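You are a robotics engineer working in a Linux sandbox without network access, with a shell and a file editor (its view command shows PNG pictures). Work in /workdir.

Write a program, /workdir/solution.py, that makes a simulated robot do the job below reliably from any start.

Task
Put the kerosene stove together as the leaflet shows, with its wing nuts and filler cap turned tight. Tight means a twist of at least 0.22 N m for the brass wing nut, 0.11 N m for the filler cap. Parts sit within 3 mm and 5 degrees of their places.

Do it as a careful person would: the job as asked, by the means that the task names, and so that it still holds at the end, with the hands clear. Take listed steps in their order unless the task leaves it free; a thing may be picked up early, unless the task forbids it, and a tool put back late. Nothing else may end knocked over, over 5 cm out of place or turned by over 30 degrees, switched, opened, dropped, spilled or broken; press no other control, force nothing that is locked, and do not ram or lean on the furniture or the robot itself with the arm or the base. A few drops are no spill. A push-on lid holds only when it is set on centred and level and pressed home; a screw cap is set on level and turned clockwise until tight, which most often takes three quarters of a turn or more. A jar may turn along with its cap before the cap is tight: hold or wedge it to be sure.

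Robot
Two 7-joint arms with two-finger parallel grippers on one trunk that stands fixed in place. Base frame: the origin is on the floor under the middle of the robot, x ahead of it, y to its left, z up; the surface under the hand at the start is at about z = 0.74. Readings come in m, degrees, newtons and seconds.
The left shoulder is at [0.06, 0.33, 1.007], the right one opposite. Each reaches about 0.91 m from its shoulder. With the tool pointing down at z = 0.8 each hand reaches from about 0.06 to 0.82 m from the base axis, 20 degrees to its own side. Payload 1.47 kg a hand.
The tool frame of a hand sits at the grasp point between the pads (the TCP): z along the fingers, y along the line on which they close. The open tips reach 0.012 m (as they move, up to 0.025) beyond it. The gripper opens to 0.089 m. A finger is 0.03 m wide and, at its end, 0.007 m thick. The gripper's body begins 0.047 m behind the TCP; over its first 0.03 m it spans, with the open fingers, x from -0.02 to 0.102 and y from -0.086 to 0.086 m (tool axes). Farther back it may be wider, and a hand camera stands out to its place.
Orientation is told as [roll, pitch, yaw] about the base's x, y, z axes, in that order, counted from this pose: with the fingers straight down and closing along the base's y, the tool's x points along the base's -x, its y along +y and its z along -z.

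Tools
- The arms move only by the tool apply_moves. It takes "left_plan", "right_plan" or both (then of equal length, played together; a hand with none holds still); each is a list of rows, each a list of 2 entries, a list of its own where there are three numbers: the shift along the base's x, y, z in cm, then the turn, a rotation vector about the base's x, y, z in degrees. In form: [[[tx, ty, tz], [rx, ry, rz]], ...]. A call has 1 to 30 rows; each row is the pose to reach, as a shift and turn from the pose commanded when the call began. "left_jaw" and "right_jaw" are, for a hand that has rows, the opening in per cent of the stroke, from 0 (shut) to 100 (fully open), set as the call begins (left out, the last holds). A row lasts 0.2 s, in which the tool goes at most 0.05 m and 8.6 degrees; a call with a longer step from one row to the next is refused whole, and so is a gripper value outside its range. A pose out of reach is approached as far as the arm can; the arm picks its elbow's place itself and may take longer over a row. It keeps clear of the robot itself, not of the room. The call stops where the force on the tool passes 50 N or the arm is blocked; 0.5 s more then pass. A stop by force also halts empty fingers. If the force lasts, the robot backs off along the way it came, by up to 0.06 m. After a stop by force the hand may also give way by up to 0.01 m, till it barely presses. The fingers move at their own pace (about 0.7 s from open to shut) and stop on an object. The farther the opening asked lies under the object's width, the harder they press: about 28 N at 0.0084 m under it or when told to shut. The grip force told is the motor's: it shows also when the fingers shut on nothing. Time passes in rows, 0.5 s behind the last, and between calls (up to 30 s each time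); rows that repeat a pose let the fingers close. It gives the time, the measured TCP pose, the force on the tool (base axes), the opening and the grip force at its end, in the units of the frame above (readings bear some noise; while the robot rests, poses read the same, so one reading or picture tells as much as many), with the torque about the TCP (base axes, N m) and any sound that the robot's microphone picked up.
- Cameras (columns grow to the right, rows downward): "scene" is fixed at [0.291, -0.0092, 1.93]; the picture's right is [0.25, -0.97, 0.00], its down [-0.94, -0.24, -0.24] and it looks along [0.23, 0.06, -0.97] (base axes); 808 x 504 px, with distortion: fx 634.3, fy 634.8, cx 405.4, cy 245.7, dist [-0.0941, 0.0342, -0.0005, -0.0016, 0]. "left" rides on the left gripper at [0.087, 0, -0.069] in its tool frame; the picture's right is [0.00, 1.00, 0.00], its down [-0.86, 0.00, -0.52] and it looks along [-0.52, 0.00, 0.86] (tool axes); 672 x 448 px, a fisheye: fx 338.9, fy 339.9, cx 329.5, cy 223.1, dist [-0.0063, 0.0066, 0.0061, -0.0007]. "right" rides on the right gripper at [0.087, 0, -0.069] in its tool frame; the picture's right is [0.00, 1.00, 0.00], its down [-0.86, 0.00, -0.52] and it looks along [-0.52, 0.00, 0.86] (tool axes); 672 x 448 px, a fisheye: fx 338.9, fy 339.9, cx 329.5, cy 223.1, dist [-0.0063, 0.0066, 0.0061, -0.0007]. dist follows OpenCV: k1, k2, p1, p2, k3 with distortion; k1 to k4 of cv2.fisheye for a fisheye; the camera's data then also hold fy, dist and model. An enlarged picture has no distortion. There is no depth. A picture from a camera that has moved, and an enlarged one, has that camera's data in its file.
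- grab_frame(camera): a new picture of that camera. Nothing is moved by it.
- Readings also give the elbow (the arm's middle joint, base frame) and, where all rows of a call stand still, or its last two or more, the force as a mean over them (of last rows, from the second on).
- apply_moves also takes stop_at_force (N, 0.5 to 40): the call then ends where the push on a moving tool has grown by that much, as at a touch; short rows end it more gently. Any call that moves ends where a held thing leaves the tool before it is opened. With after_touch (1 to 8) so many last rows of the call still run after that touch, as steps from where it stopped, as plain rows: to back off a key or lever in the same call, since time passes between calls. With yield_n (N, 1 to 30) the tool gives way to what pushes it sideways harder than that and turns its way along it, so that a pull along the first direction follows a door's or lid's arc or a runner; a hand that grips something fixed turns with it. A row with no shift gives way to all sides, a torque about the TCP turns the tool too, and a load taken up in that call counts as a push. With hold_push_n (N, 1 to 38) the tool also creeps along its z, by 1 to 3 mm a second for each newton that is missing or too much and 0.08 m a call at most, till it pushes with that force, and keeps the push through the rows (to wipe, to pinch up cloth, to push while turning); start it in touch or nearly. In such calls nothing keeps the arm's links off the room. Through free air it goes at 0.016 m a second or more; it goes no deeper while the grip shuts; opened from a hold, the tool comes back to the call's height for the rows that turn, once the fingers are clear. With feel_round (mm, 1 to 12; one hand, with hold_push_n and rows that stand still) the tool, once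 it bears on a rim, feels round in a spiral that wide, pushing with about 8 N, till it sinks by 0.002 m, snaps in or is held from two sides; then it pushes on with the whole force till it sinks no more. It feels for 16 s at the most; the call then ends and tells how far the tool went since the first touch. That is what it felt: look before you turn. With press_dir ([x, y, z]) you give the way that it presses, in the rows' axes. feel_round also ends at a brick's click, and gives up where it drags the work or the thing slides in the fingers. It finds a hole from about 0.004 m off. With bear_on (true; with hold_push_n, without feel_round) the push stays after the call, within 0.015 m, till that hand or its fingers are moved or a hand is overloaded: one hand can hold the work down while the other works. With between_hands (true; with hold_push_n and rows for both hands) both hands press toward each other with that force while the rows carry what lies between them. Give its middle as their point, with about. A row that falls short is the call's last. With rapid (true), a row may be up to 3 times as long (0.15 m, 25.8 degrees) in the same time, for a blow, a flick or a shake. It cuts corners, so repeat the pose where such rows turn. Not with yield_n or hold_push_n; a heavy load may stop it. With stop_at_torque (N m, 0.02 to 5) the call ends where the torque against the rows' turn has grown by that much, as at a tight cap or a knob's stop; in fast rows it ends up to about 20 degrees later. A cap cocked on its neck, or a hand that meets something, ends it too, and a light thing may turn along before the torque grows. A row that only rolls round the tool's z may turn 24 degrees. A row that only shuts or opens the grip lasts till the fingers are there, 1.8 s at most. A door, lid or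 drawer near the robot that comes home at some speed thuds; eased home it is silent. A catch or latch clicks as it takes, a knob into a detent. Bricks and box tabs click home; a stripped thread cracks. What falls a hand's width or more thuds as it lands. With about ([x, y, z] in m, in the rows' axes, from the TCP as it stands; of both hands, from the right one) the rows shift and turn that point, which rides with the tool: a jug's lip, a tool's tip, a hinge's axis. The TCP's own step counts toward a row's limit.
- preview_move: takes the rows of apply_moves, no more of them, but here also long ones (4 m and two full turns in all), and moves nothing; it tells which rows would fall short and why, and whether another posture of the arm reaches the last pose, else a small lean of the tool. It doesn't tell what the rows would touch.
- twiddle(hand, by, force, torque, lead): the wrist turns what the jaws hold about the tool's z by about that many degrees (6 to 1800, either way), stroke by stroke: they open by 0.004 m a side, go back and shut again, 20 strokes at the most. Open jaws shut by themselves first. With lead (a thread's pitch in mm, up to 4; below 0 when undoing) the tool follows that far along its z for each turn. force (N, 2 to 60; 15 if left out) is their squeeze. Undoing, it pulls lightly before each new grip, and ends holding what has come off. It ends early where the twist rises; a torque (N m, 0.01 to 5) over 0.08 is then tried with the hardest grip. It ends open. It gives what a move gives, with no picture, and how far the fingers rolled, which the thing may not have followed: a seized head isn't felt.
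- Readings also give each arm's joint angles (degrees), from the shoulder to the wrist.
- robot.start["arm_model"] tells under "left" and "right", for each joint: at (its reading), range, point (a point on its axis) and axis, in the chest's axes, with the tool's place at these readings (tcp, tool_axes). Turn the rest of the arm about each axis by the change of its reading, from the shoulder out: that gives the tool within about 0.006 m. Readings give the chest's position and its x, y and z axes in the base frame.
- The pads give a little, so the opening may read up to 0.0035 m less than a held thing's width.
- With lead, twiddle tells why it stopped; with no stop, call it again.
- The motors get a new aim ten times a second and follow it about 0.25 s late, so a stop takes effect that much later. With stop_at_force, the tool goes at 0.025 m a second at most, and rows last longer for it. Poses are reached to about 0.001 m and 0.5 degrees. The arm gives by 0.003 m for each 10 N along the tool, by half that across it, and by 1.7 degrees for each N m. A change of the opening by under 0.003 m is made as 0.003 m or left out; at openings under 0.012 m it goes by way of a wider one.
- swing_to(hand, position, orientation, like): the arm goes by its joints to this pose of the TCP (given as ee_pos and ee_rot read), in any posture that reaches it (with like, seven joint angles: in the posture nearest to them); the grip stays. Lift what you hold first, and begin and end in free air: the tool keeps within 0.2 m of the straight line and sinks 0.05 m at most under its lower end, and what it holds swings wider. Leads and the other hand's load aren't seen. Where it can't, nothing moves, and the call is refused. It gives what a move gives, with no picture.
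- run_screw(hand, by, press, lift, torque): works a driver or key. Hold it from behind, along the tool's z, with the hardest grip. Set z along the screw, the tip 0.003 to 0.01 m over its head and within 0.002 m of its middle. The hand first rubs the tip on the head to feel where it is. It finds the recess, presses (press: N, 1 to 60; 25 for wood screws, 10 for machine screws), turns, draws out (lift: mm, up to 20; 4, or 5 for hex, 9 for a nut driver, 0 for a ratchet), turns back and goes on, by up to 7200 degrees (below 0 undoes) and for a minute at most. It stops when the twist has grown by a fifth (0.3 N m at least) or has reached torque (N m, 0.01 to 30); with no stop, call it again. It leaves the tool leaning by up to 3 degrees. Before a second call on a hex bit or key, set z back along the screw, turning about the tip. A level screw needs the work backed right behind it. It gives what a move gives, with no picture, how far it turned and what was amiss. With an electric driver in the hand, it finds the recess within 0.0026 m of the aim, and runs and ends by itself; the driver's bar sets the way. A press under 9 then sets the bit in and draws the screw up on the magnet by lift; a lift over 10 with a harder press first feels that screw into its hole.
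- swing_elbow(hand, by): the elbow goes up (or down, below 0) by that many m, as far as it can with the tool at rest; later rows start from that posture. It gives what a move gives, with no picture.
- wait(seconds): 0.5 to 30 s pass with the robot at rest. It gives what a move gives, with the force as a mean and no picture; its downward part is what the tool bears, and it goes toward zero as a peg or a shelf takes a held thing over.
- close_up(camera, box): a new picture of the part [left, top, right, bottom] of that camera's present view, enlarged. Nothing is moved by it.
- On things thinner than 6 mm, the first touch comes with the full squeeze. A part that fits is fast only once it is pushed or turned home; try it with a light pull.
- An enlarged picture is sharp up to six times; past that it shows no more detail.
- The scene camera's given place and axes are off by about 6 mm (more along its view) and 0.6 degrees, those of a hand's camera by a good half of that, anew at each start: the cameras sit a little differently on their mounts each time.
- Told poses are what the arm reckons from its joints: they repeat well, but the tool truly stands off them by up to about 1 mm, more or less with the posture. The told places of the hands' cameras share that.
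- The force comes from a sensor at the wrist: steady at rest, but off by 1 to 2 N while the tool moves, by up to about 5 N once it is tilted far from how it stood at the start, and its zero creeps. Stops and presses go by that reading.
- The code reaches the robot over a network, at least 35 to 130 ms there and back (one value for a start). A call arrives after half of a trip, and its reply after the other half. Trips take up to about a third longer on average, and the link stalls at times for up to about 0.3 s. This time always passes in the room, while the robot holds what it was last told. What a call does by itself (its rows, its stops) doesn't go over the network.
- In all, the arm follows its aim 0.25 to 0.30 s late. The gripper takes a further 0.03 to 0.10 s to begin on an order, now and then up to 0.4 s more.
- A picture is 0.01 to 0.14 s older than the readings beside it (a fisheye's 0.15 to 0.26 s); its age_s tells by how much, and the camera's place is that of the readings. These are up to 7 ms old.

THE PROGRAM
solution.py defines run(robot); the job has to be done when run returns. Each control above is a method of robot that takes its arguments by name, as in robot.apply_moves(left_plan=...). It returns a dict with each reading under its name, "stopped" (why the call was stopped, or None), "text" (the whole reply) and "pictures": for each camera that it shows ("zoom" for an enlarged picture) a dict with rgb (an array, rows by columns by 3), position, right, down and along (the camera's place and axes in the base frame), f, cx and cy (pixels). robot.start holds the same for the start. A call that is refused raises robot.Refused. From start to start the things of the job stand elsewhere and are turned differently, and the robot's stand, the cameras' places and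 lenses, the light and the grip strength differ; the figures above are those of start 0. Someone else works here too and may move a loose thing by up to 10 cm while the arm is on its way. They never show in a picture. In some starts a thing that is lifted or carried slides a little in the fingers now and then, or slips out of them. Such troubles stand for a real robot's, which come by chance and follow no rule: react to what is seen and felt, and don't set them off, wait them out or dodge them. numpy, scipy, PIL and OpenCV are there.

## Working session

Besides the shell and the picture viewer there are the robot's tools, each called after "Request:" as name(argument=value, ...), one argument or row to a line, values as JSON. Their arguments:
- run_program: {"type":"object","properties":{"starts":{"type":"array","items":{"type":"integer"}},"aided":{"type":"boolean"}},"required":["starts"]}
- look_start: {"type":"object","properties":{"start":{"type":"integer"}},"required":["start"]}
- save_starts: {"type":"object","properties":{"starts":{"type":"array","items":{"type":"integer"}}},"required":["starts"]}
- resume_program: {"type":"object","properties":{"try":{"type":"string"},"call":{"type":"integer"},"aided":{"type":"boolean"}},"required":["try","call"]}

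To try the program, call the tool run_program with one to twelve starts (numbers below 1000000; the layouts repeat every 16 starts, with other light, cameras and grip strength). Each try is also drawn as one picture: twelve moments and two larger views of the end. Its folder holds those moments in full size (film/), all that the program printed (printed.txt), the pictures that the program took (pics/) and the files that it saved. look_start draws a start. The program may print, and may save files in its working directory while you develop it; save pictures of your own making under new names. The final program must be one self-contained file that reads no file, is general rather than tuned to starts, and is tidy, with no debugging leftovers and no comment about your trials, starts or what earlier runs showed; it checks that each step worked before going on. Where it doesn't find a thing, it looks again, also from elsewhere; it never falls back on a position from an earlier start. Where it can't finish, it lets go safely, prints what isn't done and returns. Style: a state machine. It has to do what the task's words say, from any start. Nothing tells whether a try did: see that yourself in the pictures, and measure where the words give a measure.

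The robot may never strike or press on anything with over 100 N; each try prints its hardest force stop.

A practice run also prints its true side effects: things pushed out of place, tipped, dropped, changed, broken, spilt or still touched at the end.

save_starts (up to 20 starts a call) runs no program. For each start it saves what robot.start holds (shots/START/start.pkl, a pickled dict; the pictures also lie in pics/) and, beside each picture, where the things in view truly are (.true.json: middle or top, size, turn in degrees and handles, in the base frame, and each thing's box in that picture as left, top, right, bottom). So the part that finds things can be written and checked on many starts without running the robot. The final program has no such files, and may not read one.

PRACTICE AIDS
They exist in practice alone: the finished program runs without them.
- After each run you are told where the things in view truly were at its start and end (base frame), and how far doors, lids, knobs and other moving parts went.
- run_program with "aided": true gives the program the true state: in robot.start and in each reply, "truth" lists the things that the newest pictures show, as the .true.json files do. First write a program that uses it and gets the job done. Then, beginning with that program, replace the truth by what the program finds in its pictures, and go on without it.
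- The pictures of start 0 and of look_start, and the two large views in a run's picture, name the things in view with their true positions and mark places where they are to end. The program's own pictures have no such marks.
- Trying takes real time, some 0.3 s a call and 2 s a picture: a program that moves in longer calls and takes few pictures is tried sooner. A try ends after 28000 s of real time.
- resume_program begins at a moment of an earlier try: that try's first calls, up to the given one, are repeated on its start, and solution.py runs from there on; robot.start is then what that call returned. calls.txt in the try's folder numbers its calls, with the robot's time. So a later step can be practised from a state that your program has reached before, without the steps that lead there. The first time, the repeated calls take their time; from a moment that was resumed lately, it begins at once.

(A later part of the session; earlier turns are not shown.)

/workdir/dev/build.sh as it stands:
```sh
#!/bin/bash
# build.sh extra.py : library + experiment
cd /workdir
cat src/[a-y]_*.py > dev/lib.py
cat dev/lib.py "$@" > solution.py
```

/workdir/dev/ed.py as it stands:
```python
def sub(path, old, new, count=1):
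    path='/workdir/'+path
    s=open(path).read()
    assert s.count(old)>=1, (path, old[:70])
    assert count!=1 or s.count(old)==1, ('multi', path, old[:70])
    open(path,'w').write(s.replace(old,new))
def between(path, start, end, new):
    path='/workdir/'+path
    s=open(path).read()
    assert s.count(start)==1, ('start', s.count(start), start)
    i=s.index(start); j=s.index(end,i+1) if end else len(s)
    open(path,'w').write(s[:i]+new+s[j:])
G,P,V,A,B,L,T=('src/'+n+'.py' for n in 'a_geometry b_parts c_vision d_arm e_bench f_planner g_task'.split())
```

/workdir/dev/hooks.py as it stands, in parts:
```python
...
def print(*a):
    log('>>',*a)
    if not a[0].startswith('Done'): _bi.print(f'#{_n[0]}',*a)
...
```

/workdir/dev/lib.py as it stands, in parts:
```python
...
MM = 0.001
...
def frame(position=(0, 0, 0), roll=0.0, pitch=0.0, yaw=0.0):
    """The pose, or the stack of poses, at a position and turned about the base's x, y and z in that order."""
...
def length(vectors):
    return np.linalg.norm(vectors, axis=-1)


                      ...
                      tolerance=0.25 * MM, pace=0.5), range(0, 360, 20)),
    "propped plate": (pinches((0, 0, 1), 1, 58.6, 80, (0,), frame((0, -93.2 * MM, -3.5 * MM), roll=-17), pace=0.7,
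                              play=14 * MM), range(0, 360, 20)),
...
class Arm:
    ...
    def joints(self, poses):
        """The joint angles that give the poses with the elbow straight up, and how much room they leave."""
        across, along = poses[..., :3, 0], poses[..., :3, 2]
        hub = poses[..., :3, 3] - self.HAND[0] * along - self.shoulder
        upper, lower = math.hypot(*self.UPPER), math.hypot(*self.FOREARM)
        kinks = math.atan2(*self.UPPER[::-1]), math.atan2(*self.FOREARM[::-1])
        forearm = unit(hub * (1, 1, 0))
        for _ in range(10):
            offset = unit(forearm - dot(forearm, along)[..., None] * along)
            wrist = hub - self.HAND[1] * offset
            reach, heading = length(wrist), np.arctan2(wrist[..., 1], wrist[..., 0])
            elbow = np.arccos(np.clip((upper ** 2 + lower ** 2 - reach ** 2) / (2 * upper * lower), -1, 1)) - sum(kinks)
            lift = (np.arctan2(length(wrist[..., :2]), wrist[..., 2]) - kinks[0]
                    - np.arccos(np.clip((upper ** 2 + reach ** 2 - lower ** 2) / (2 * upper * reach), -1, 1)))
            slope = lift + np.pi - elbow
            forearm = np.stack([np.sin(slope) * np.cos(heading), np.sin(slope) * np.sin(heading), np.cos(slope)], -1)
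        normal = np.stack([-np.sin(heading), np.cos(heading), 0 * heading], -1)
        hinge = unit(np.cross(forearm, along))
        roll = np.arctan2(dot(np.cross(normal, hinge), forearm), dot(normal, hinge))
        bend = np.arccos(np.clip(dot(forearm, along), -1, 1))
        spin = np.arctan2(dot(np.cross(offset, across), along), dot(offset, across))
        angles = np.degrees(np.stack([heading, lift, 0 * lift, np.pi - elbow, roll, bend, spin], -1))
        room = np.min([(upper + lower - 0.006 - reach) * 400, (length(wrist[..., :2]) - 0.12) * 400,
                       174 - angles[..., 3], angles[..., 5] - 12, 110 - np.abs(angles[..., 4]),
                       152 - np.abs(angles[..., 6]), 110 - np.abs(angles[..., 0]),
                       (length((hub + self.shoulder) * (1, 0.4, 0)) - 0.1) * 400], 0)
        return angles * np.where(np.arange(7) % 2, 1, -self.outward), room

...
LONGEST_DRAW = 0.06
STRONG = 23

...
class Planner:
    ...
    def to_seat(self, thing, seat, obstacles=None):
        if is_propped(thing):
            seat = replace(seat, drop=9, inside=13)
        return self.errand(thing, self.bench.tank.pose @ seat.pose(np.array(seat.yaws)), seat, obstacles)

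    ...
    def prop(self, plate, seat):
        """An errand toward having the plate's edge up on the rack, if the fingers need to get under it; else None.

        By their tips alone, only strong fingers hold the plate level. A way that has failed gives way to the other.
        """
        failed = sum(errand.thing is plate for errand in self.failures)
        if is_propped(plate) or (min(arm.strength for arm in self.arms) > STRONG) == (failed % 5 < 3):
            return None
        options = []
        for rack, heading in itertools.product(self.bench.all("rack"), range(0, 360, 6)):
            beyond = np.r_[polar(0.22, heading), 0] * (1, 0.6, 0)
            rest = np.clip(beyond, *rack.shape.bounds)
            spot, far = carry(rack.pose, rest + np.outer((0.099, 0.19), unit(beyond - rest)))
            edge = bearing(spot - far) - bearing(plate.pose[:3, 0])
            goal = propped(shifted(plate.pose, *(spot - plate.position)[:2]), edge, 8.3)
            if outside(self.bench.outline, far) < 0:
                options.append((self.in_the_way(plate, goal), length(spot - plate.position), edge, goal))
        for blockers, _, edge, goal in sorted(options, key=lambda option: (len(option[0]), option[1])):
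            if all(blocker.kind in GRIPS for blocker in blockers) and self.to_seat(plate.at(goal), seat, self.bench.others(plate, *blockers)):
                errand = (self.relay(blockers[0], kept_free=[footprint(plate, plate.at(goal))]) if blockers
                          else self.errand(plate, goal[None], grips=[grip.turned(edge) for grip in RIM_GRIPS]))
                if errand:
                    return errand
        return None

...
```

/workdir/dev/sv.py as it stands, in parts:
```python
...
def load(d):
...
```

```bash
cd /workdir && python -c "
import pickle
s=pickle.load(open('shots/0/start.pkl','rb'))
for k in ('left','right'):
    m=s['arm_model'][k]; j=m['joints'] if 'joints' in m else m
    print(k,[x['range'] for x in j])
"; grep -E "^#(55|59|62|69) " runs/039_start49/log.txt | sed 's/.*| q/q/'; grep -h "fell short" -B1 runs/03[0-9]_*/log.txt | grep "^#" | sed -E 's/ F.*\| q/ q/' | cut -c1-150; cat runs/03[0-9]_*/log.txt | grep -E "^#[0-9]+ t[0-9]+ l" | sed -E 's/.* P([^ ]*) R([^ ]*) .*\| q (.*)/\1 \2 \3/' | awk -F'[ ,]' '$2<-120{print int($1/20)*20,int($2/20)*20}' | sort -n | uniq | tr '\n' ';'; echo;  cat runs/03[0-9]_*/log.txt | grep -E "^#[0-9]+ t[0-9]+ r" | sed -E 's/.* P([^ ]*) R([^ ]*) .*\| q (.*)/\1 \2 \3/' | awk -F'[ ,]' '$2>160{print int($1/20)*20,int($2/20)*20}' | sort -n | uniq | tr '\n' ';'
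```

```text
q 53,27,16,87,-8,67,-109
q 53,33,16,95,-11,54,-107
q 52,29,18,91,-10,62,-108
q 75,26,-12,88,6,66,63
#547 t1022 l30 jaw=100 P158.5,71.8,1159.6 R-24.2,43.9,-179.5 q 34,-36,48,116,-21,104,80
#63 t147 l7 jaw=24.7 P283.4,-223.1,914.2 R0.1,0.0,20.4 q 58,28,13,90,-7,64,-88
#66 t150 l9 jaw=24.7 P283.4,-223.1,914.2 R0.1,0.0,20.3 q 58,28,13,90,-7,64,-88
240 -180;240 -200;260 -160;260 -200;280 -220;300 -160;300 -200;320 -140;340 -180;340 -200;360 -180;360 -260;380 -120;380 -140;400 -120;420 -200;420 -220;440 -200;480 -220;620 -180;
220 180;280 160;280 180;280 220;280 260;280 320;300 180;300 220;300 240;300 260;300 280;320 300;320 320;340 240;340 260;360 200;360 320;380 200;400 180;400 200;400 320;400 340;420 180;420 220;440 160;440 180;440 200;460 160;460 180;480 160;520 160;520 180;520 220;540 220;540 240;540 260;560 180;560 200;560 240;560 260;600 200;620 200;Traceback (most recent call last):
  File "<string>", line 6, in <module>
    print(k,[x['range'] for x in j])
             ~^^^^^^^^^
TypeError: string indices must be integers, not 'str'
```

View /workdir/runs/039_start49/film.png

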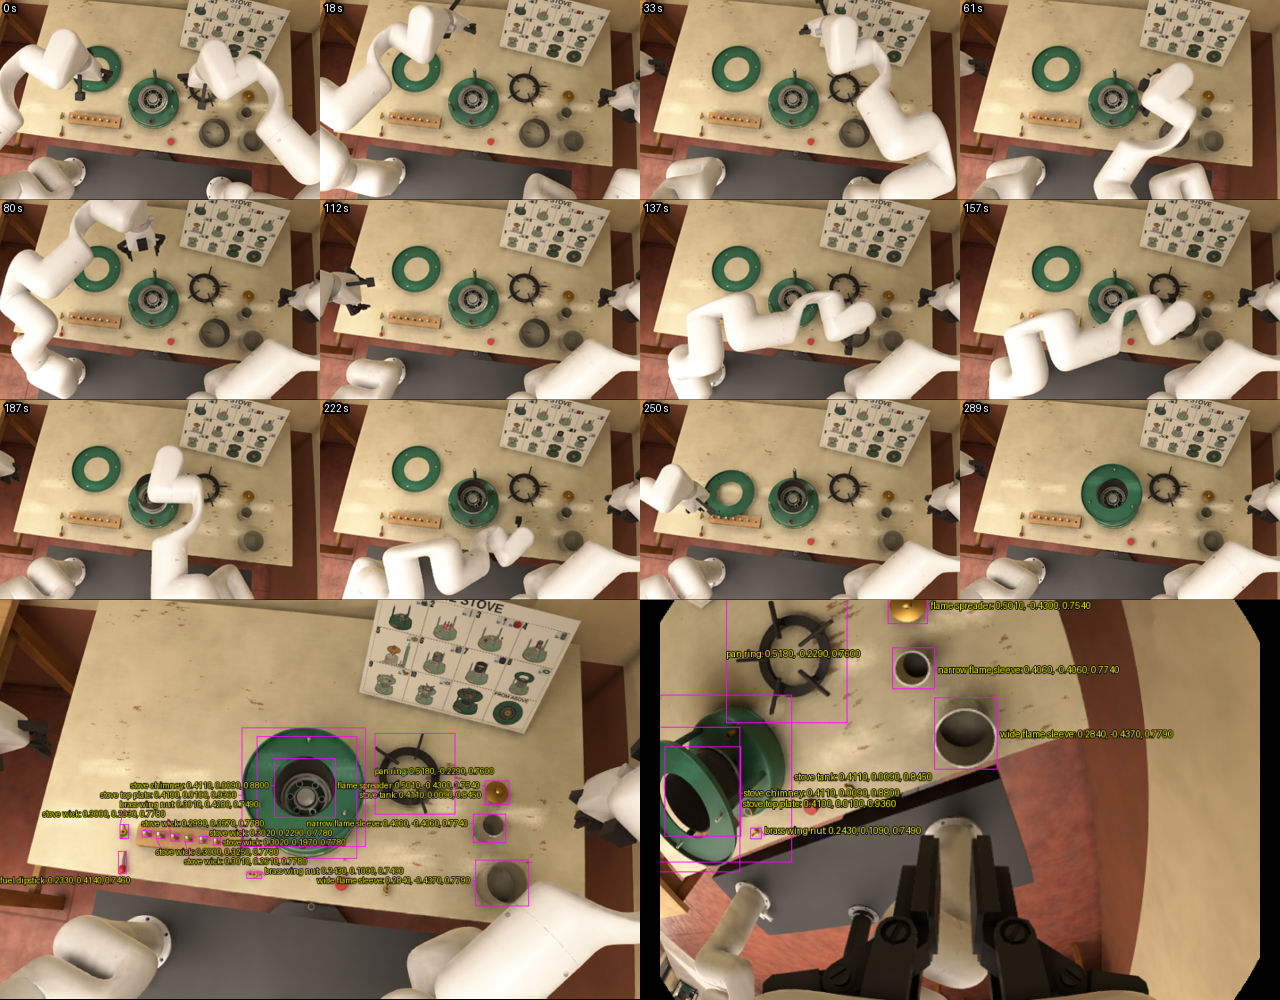

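```bash
cd /workdir && PYTHONPATH=dev python - <<'EOF'
from ed import *
sub(A,"""                       (length((hub + self.shoulder) * (1, 0.4, 0)) - 0.1) * 400], 0)""","""                       (length((hub + self.shoulder) * (1, 0.4, 0)) - 0.1) * 400,
                       (length(hub[..., :2] + (0, 2 * self.shoulder[1])) - 0.25) * 250], 0)""")
sub(A,"how much room they leave.","how much room they and the body leave.")
sub(L,"edge, 8.3)","edge, 7.7)")
sub(P,"frame((0, -93.2 * MM, -3.5 * MM), roll=-17)","frame((0, -93.5 * MM, -4.5 * MM), roll=-17)")
sub(L,"drop=9, inside=13","drop=9.5, inside=13")
sub(L,"STRONG = 23","STRONG = 100")
EOF
dev/build.sh dev/hooks.py; (python dev/mock.py 0 1 4 5 6 > dev/m1.txt 2>&1 &  python dev/mock.py 8 9 10 44 45 47 > dev/m2.txt 2>&1; wait); cat dev/m1.txt dev/m2.txt | sed -E 's/ wick:[^ ]*//g; s/ (narr|spre|wide|chim):[^ ]*//g'
```

```text
0 dips:l10.1/30°>54° cap:r0.8(r75) [nut:r2.3 by 231] plat:l0.0 nut:l1.7(l220) nut:l1.7/10°(l220) nut:l1.9(l220) pan :l0.0
1 [dips:l5.6/31° cpu17 by 224] dips:r10.8/35°>49° cap:l1.1(l75) [nut:l3.9/10° cpu5 by 96] plat:l0.0 nut:r2.3(r220) nut:l2.9(r220) nut:l3.1/10°(l220) pan :r0.0
4 [rack:l3.4 by 20] dips:l9.5/30°>53° cap:l0.9(r75) [nut:r1.6 by 196] plat:l0.0 nut:l1.2(l220) nut:l2.0(l220) nut:r2.8(r220) pan :r0.0
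5 dips:r10.1/34°>49° cap:l1.0(l70) [nut:l3.4 by 158] [nut:l2.3 by 155] plat:l0.0 nut:l0.7(l220) nut:l1.5(l220) nut:r2.7/10°(l220) pan :r0.0
6 dips:r11.1/25°>59° cap:r0.3(r75) [nut:r0.7 by 155] [nut:r2.8 by 195] plat:l0.0 nut:l2.7(l220) nut:l1.1(l220) nut:r1.1(l220) pan :r2.4
8 [rack:l2.5 by 37] dips:l10.0/29°>53° cap:r0.2(l70) [nut:l2.8 by 157] plat:l0.0 nut:l1.4(r220) nut:l2.6(l220) nut:r2.6/10°(r220) pan :r0.0
9 dips:l9.1/29°>54° cap:l1.1(l75) [nut:r2.2 by 265] plat:l0.0 nut:l2.0(l220) nut:l1.5/10°(l220) nut:l1.8/10°(l220) pan :l0.6
10 dips:r8.9/29°>53° cap:r0.5(l70) plat:l0.0 nut:l3.5 cpu3(l220) nut:l3.7(l220) nut:r1.4(l220) pan :l0.3
44 dips:l10.0/28°>53° cap:r1.0(l75) [nut:r1.1 by 221] plat:l0.0 nut:l1.5(l220) nut:l2.7(l220) nut:l2.9(l220) pan :l0.0
45 dips:r11.4/29°>53° cap:l0.7(l75) [nut:l6.8/30° by 240] [nut:r0.8 by 334] [nut:l2.9/10° by 254] plat:l0.0 nut:l3.1/20°(l220) nut:l0.7(l220) nut:r2.0/10°(l220) pan :r6.9/20° cpu7
47 dips:r9.8/30°>53° cap:r0.0(l70) plat:l0.0 nut:l2.8/10°(l220) nut:l2.0/10°(l220) nut:l3.0(l220) pan :l0.7
```

```bash
cd /workdir; wc -l src/*; cat src/f_planner.py
```

```text
   315 src/a_geometry.py
   258 src/b_parts.py
   418 src/c_vision.py
   217 src/d_arm.py
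   159 src/e_bench.py
   298 src/f_planner.py
   539 src/g_task.py
  2204 total


# ---------------------------------------------------------------------------------------------- planning

POST_REACH = 0.665
LONGEST_DRAW = 0.06
STRONG = 100


def drawn(start, goal):
    """The poses of a thing that is drawn along the table; a plate that is to be propped goes with its edge raised."""
    raised = [propped(pose, bearing(goal[2]), 11 - lean(pose)) for pose in (start, goal) if lean(goal) > 4]
    return np.vstack([straight(*leg, 5 * MM, 1.5) for leg in itertools.pairwise([start, *raised, goal])])


@dataclass
class Errand:
    """A part's way to its seat or to another place on the table."""
    thing: Thing
    arm: Arm
    grip: Grip
    goal: np.ndarray
    seat: Seat
    effort: float


class Planner:
    """Chooses what to move next, with which hand and by which grip."""

    def __init__(self, bench):
        self.bench, self.arms = bench, bench.arms
        self.failures = []
        self.rack_home = None

    def effort(self, arm, poses, opening, lift, obstacles, steepest=62):
        """What speaks against each pose of the hand and the way straight up from it: infinite where it can't be."""
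        leans = np.degrees(np.arccos(np.clip(-poses[:, 2, 2], -1, 1)))
        room = np.minimum(arm.room(poses), arm.room(shifted(poses, z=lift))) * (leans < steepest)
        efforts = np.where(room > 0, np.maximum(0, 25 - room) / 10 + np.maximum(0, leans - 35) / 4, np.inf)
        gaps = np.where(room > 0, ROOMY, 0)
        for height in (0, 0.025, 0.05, 0.08, 0.11, 0.14, 0.17, 0.2):
            free = gaps > MM
            if free.any():
                gaps[free] = np.minimum(gaps[free], self.bench.clearance(shifted(poses[free], z=height), opening, obstacles))
        return efforts + np.where(gaps > MM, np.maximum(0, 8 * MM - gaps) / (4 * MM), np.inf)

    def effort_in_sight(self, arm, poses, opening, lift, obstacles):
        """The effort, and more where the camera of the lifted hand can't see its fingertips or their place below."""
        lifted = shifted(poses, z=lift)
        tips = carry(np.array([poses, lifted]), np.array([(0, -6, 15), (0, 6, 15)]) * MM)
        eyes = np.broadcast_to((lifted @ CAMERA)[:, None, :3, 3], tips.shape)
        blind = hidden(tips.reshape(-1, 3), eyes.reshape(-1, 3), obstacles).reshape(tips.shape[:3]).mean((0, 2))
        return self.effort(arm, poses, opening, lift, obstacles) + 2.5 * blind

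    def doubt(self, thing, arm, holds):
        """What speaks against each hold because the hand has failed on the thing before, the more so with one like it."""
        return sum(0.3 + 1.5 * (length(step_between(failed.grip.pose, holds)[1]) < 25)
                   for failed in self.failures if failed.thing is thing and failed.arm is arm)

    def errand(self, thing, goals=(), seat=ON_THE_TABLE, obstacles=None, grips=None):
        """The easiest way to pick a thing up and to put it at one of the goals, if there are any; or None."""
        grips, turns = (grips, [0]) if grips else GRIPS["propped plate" if is_propped(thing) else thing.kind]
        if obstacles is None:
            obstacles = self.bench.others(thing, *self.bench.contents(thing))
        best = Errand(thing, None, None, None, seat, np.inf)
        for grip, arm in itertools.product(grips, self.arms):
            if best.effort <= grip.cost:
                continue
            holds = frame(yaw=np.array(turns)) @ grip.pose
            efforts = (grip.cost + self.doubt(thing, arm, holds)
                       + self.effort_in_sight(arm, thing.pose @ holds, grip.opening, grip.lift, obstacles))
            known, options = {}, []
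            for index in np.argsort(efforts):
                if efforts[index] >= min([best.effort] + [option.effort + 0.5 for option in options]):
                    break
                there = [0.0]
                if len(goals):
                    poses = shifted(goals @ holds[index], z=seat.rest)
                    keys = [tuple(np.round(pose, 4).flat) for pose in poses]
                    if any(key not in known for key in keys):
                        lift = seat.hover * MM - seat.rest
                        known.update(zip(keys, self.effort_in_sight(arm, poses, grip.release, lift, obstacles)))
                    there = [known[key] for key in keys]
                goal = goals[np.argmin(there)] if len(goals) else None
                options.append(Errand(thing, arm, grip.turned(turns[index]), goal, seat, efforts[index] + min(there)))
            options = sorted((option for option in options if option.effort < best.effort), key=lambda option: option.effort)
            best = next((option for option in options[:2] if not len(goals) or self.has_paths(option, obstacles)), best)
        return best if best.arm else None

    def has_paths(self, errand, obstacles):
        arm, grip = errand.arm, errand.grip
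        load = Load(errand.thing, inverse(grip.pose), grip)
        obstacles = obstacles + [other.hand(other.rest_pose, STROKE) for other in self.arms if other is not arm]
        above = shifted(errand.thing.pose @ grip.pose, z=grip.lift)
        there = shifted(errand.goal @ grip.pose, z=errand.seat.hover * MM)
        legs = [(arm.rest_pose, above, grip.opening, None)]
        if not grip.draws:
            legs.append((above, there, grip.width, load))
        return all(self.bench.route(arm, np.array(ends), lambda poses: self.bench.clearance(poses, opening, obstacles, held))
                   is not None for *ends, opening, held in legs)

    def to_seat(self, thing, seat, obstacles=None):
        if is_propped(thing):
            seat = replace(seat, drop=9.5, inside=13)
        return self.errand(thing, self.bench.tank.pose @ seat.pose(np.array(seat.yaws)), seat, obstacles)

    def next_errand(self, seat):
        """The errand that fills the seat, or one that has to come before it."""
        parts, first = self.bench.loose(seat.kind), self.fetch_tank_near()
        if seat.kind == "plate":
            first = first or self.clear_under_plate(seat) or self.prop(parts[0], seat)
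        if first:
            return first
        errands = filter(None, (self.to_seat(part, seat) for part in parts))
        errand = next(errands, None) if seat.kind == "wick" else min(errands, key=lambda e: e.effort, default=None)
        for part in parts:
            errand = errand or (self.errand(part) and self.relay(part, seat)) or self.uncover(part)
        if not errand:
            raise Trouble(f"no hand can bring the {seat.kind} to its place")
        return errand

    def spots(self, thing, kept_free=()):
        """Free places for the thing on the table, the best first: with room round them, and off the tank."""
        outlines = [footprint(other) for other in self.bench.others(thing, *self.bench.holders)]
        radius, rated = length(thing.at(resting(thing.kind)).skin[:, :2]).max(), []
        for spot in itertools.product(span(0.2, 0.8, 0.0125), span(-0.55, 0.65, 0.0125), [TABLE]):
            overhang = radius + outside(self.bench.outline, spot)
            if overhang < 0.4 * radius and length(spot - thing.position) > 0.015:
                room = min([outside(outline, spot) for outline in outlines]
                           + [outside(outline, spot) - 0.025 for outline in kept_free]) - radius
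                farthest = max(length(arm.shoulder[:2] - spot[:2]) for arm in self.arms)
                if room > 8 * MM:
                    room = min(room, length(spot - self.bench.tank.position) - 0.17 - radius, 0.06)
                    rated.append((0.15 * farthest + 2 * max(0, overhang) - room, spot))
        chosen = []
        for _, spot in sorted(rated):
            if all(length(other - spot) > 0.045 for other in chosen):
                chosen.append(np.array(spot))
        return chosen[:24]

    def relay(self, thing, seat=None, kept_free=(), helps=bool):
        """An errand that puts the thing where it helps, and is easy to pick up again and to take to the seat; or None."""
        obstacles = self.bench.others(thing)
        for spot in self.spots(thing, kept_free):
            goals = frame(spot, yaw=np.arange(0, 360, 30)) @ resting(thing.kind)
            if not helps(thing.at(goals[0])) or not self.errand(thing, goals):
                continue
            onward = [self.to_seat(thing.at(goal), seat, obstacles) if seat else self.errand(thing.at(goal), obstacles=obstacles)
                      for goal in (goals if thing.shape.period or thing.kind == "dipstick" else goals[:1])]
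            efforts = np.resize([errand.effort if errand else np.inf for errand in onward], len(goals))
            for tolerance in (0.5, 2, 5):
                usable = goals[efforts < efforts.min() + tolerance]
                errand = len(usable) and self.errand(thing, usable)
                if errand:
                    return errand
        return None

    def fetch_tank_near(self):
        """An errand toward having all three posts within reach of an upright hand, or None.

        The tank is drawn by its foremost stub, and may swing round behind it.
        """
        tank = self.bench.tank
        middle = tank.position[:2]
        posts, stubs = (np.array(list(spots)) @ tank.pose[:2, :2].T * MM for spots in (POSTS, HANDLES))

        def farthest(shift):
            return np.min([length(middle + posts + shift - arm.shoulder[:2]) for arm in self.arms], 0).max()

        if farthest(0) < POST_REACH + 0.01:
            return None
        outlines = {thing: footprint(thing) for thing in self.bench.others(tank, *self.bench.holders)}
        base, options = footprint(tank), []
        for shift in np.array(list(itertools.product(span(-0.2, 0.04, 0.01), span(-0.16, 0.16, 0.01)))):
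            if POST_REACH - 0.03 < farthest(shift) < POST_REACH and outside(self.bench.outline, middle + shift) < -0.055:
                lead = int(np.argmax(stubs @ shift))
                swing = (unit(stubs[lead]) - unit(shift)) * min(0.4 * length(shift), 0.06)
                end = hull(np.vstack([base + shift, base + shift + swing]))
                swept = hull(np.vstack([base, end]))
                blockers = [thing for thing, outline in outlines.items()
                            if gap(swept, outline) < 6 * MM or gap(end, outline) < min(0.03, gap(base, outline))]
                cost = length(shift) + length(swing) + sum(0.02 + 3 * thing.shape.reach for thing in blockers)
                options.append((cost, shift, lead, swept, blockers))
        for _, shift, lead, swept, blockers in sorted(options, key=lambda option: option[0])[:12]:
            if not blockers:
                goal = shifted(tank.pose, *shift / math.ceil(length(shift) / LONGEST_DRAW))
                grips = [replace(grip, cost=grip.cost + 3 - 3 * abs(dot((tank.pose @ grip.pose)[:2, 1], unit(shift))))
                         for grip in handle_grips(list(HANDLES)[lead])]
                errand = self.errand(tank, goal[None], obstacles=self.bench.others(tank), grips=grips)
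            else:
                errand = blockers[0].kind != "rack" and self.relay(blockers[0], kept_free=[swept])
            if errand:
                return errand
        return None

    def clear_under_plate(self, seat):
        """An errand that moves a nut or the pan ring from where the seated plate would bar the way to it, or None."""
        plate = Thing("plate", SHAPES["plate"], self.bench.tank.pose @ seat.pose())
        for part in self.bench.loose("nut") + self.bench.loose("pan ring"):
            now = self.errand(part)
            then = self.errand(part, obstacles=[plate, *self.bench.others(part, *self.bench.all("plate"))])
            if now and (not then or then.effort > now.effort + 1):
                errand = self.relay(part)
                if errand:
                    return errand
        return None

    def in_the_way(self, thing, goal):
        """What the thing would meet when drawn to the goal; it may come to lie on the rack."""
        skins = carry(drawn(thing.pose, goal)[::-3], thing.shape.skin)
        return [other for other in self.bench.others(thing, *self.bench.holders)
                if other.distance(skins, 0.01).min() < min(7 * MM * (other.kind != "rack"), other.distance(thing.skin).min()) - MM]

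    def prop(self, plate, seat):
        """An errand toward having the plate's edge up on the rack, if the fingers need to get under it; else None.

        By their tips alone, only strong fingers hold the plate level. A way that has failed gives way to the other.
        """
        failed = sum(errand.thing is plate for errand in self.failures)
        if is_propped(plate) or (min(arm.strength for arm in self.arms) > STRONG) == (failed % 5 < 3):
            return None
        options = []
        for rack, heading in itertools.product(self.bench.all("rack"), range(0, 360, 6)):
            beyond = np.r_[polar(0.22, heading), 0] * (1, 0.6, 0)
            rest = np.clip(beyond, *rack.shape.bounds)
            spot, far = carry(rack.pose, rest + np.outer((0.099, 0.19), unit(beyond - rest)))
            edge = bearing(spot - far) - bearing(plate.pose[:3, 0])
            goal = propped(shifted(plate.pose, *(spot - plate.position)[:2]), edge, 7.7)
            if outside(self.bench.outline, far) < 0:
                options.append((self.in_the_way(plate, goal), length(spot - plate.position), edge, goal))
        for blockers, _, edge, goal in sorted(options, key=lambda option: (len(option[0]), option[1])):
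            if all(blocker.kind in GRIPS for blocker in blockers) and self.to_seat(plate.at(goal), seat, self.bench.others(plate, *blockers)):
                errand = (self.relay(blockers[0], kept_free=[footprint(plate, plate.at(goal))]) if blockers
                          else self.errand(plate, goal[None], grips=[grip.turned(edge) for grip in RIM_GRIPS]))
                if errand:
                    return errand
        return None

    def uncover(self, part):
        """An errand that moves one of the neighbours away which keep the hands from a part, or None."""
        outline = footprint(part)
        neighbours = sorted(self.bench.others(part, self.bench.tank, *self.bench.holders),
                            key=lambda thing: gap(footprint(thing), outline))[:3]
        for blockers in (*itertools.permutations(neighbours, 1), *itertools.permutations(neighbours, 2)):
            rest = self.bench.others(part, *blockers, *sum(map(self.bench.contents, blockers), []))
            if self.errand(part, obstacles=rest):
                helps = functools.partial(self.frees, part, rest)
                errand = self.nudge(blockers[0], part, helps) if blockers[0].kind == "rack" else self.relay(blockers[0], helps=helps)
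                if errand:
                    return errand
        return None

    def frees(self, part, rest, moved):
        return self.errand(part, obstacles=[moved, *rest])

    def nudge(self, rack, part, helps):
        """An errand that slides the rack a little from its own place, so that the part beside it can be picked up."""
        if self.rack_home is None:
            self.rack_home = rack.pose
        options = []
        for x, y, yaw in itertools.product((0, -20, 20, -35, 35), (0, -12, 12, -24, 24, -36, 36), (0, -10, 10)):
            moved = rack.at(self.rack_home @ frame((x * MM, y * MM, 0), yaw=yaw))
            on_table = outside(self.bench.outline, moved.position) < -8 * MM
            room = min(gap(footprint(moved), footprint(part)), 0.04)
            if math.hypot(x, y) < 41 and on_table and room > gap(footprint(rack), footprint(part)) + 5 * MM:
                options.append((0.3 * MM * (math.hypot(x, y) + abs(yaw)) - room, moved))
        for _, moved in sorted(options, key=lambda option: option[0]):
            if not self.in_the_way(rack, moved.pose) and helps(moved):
                errand = self.errand(rack, moved.pose[None], grips=RACK_GRIPS)
                if errand:
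                    return errand
        return None

    def set_down(self, arm):
        """An errand that puts what the hand holds on a free place of the table, or None."""
        thing, obstacles = arm.load.thing, self.bench.others(arm.load.thing)
        for spot in self.spots(thing):
            goals = frame(spot, yaw=np.array(ANY_TURN)) @ resting(thing.kind)
            efforts = self.effort(arm, goals @ inverse(arm.load.pose), arm.load.grip.release, arm.load.grip.lift, obstacles)
            if efforts.min() < np.inf:
                return Errand(thing, arm, arm.load.grip, goals[np.argmin(efforts)], ON_THE_TABLE, efforts.min())
        return None

    def turning_room(self, thing, point, thread):
        """The hand that can turn farthest with its TCP at the point, with the highest and the lowest free yaw."""
        arcs = []
        for arm in self.arms:
            yaws = bearing(point - arm.shoulder) + 180 + np.arange(-145, 146, 5)
            efforts = self.effort(arm, tool_pose(point, yaw=yaws), thread.wide * MM, 0.02, self.bench.others(thing))
            for free, run in itertools.groupby(zip(yaws, efforts), lambda entry: entry[1] < 4):
                run = np.array(list(run))
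                if free:
                    arcs.append((min(np.ptp(run[:, 0]), 250) - 10 * run[:, 1].mean(), arm, run[-1, 0], run[0, 0]))
        _, arm, high, low = max(arcs, key=lambda arc: arc[0], default=(0, None, 0, 0))
        if high - low < (195 if thread.winged else 30):
            raise Trouble(f"no hand has room to turn the {thing.kind}")
        excess = max(0, high - low - 220) / 2
        return arm, high - excess, low + excess
```

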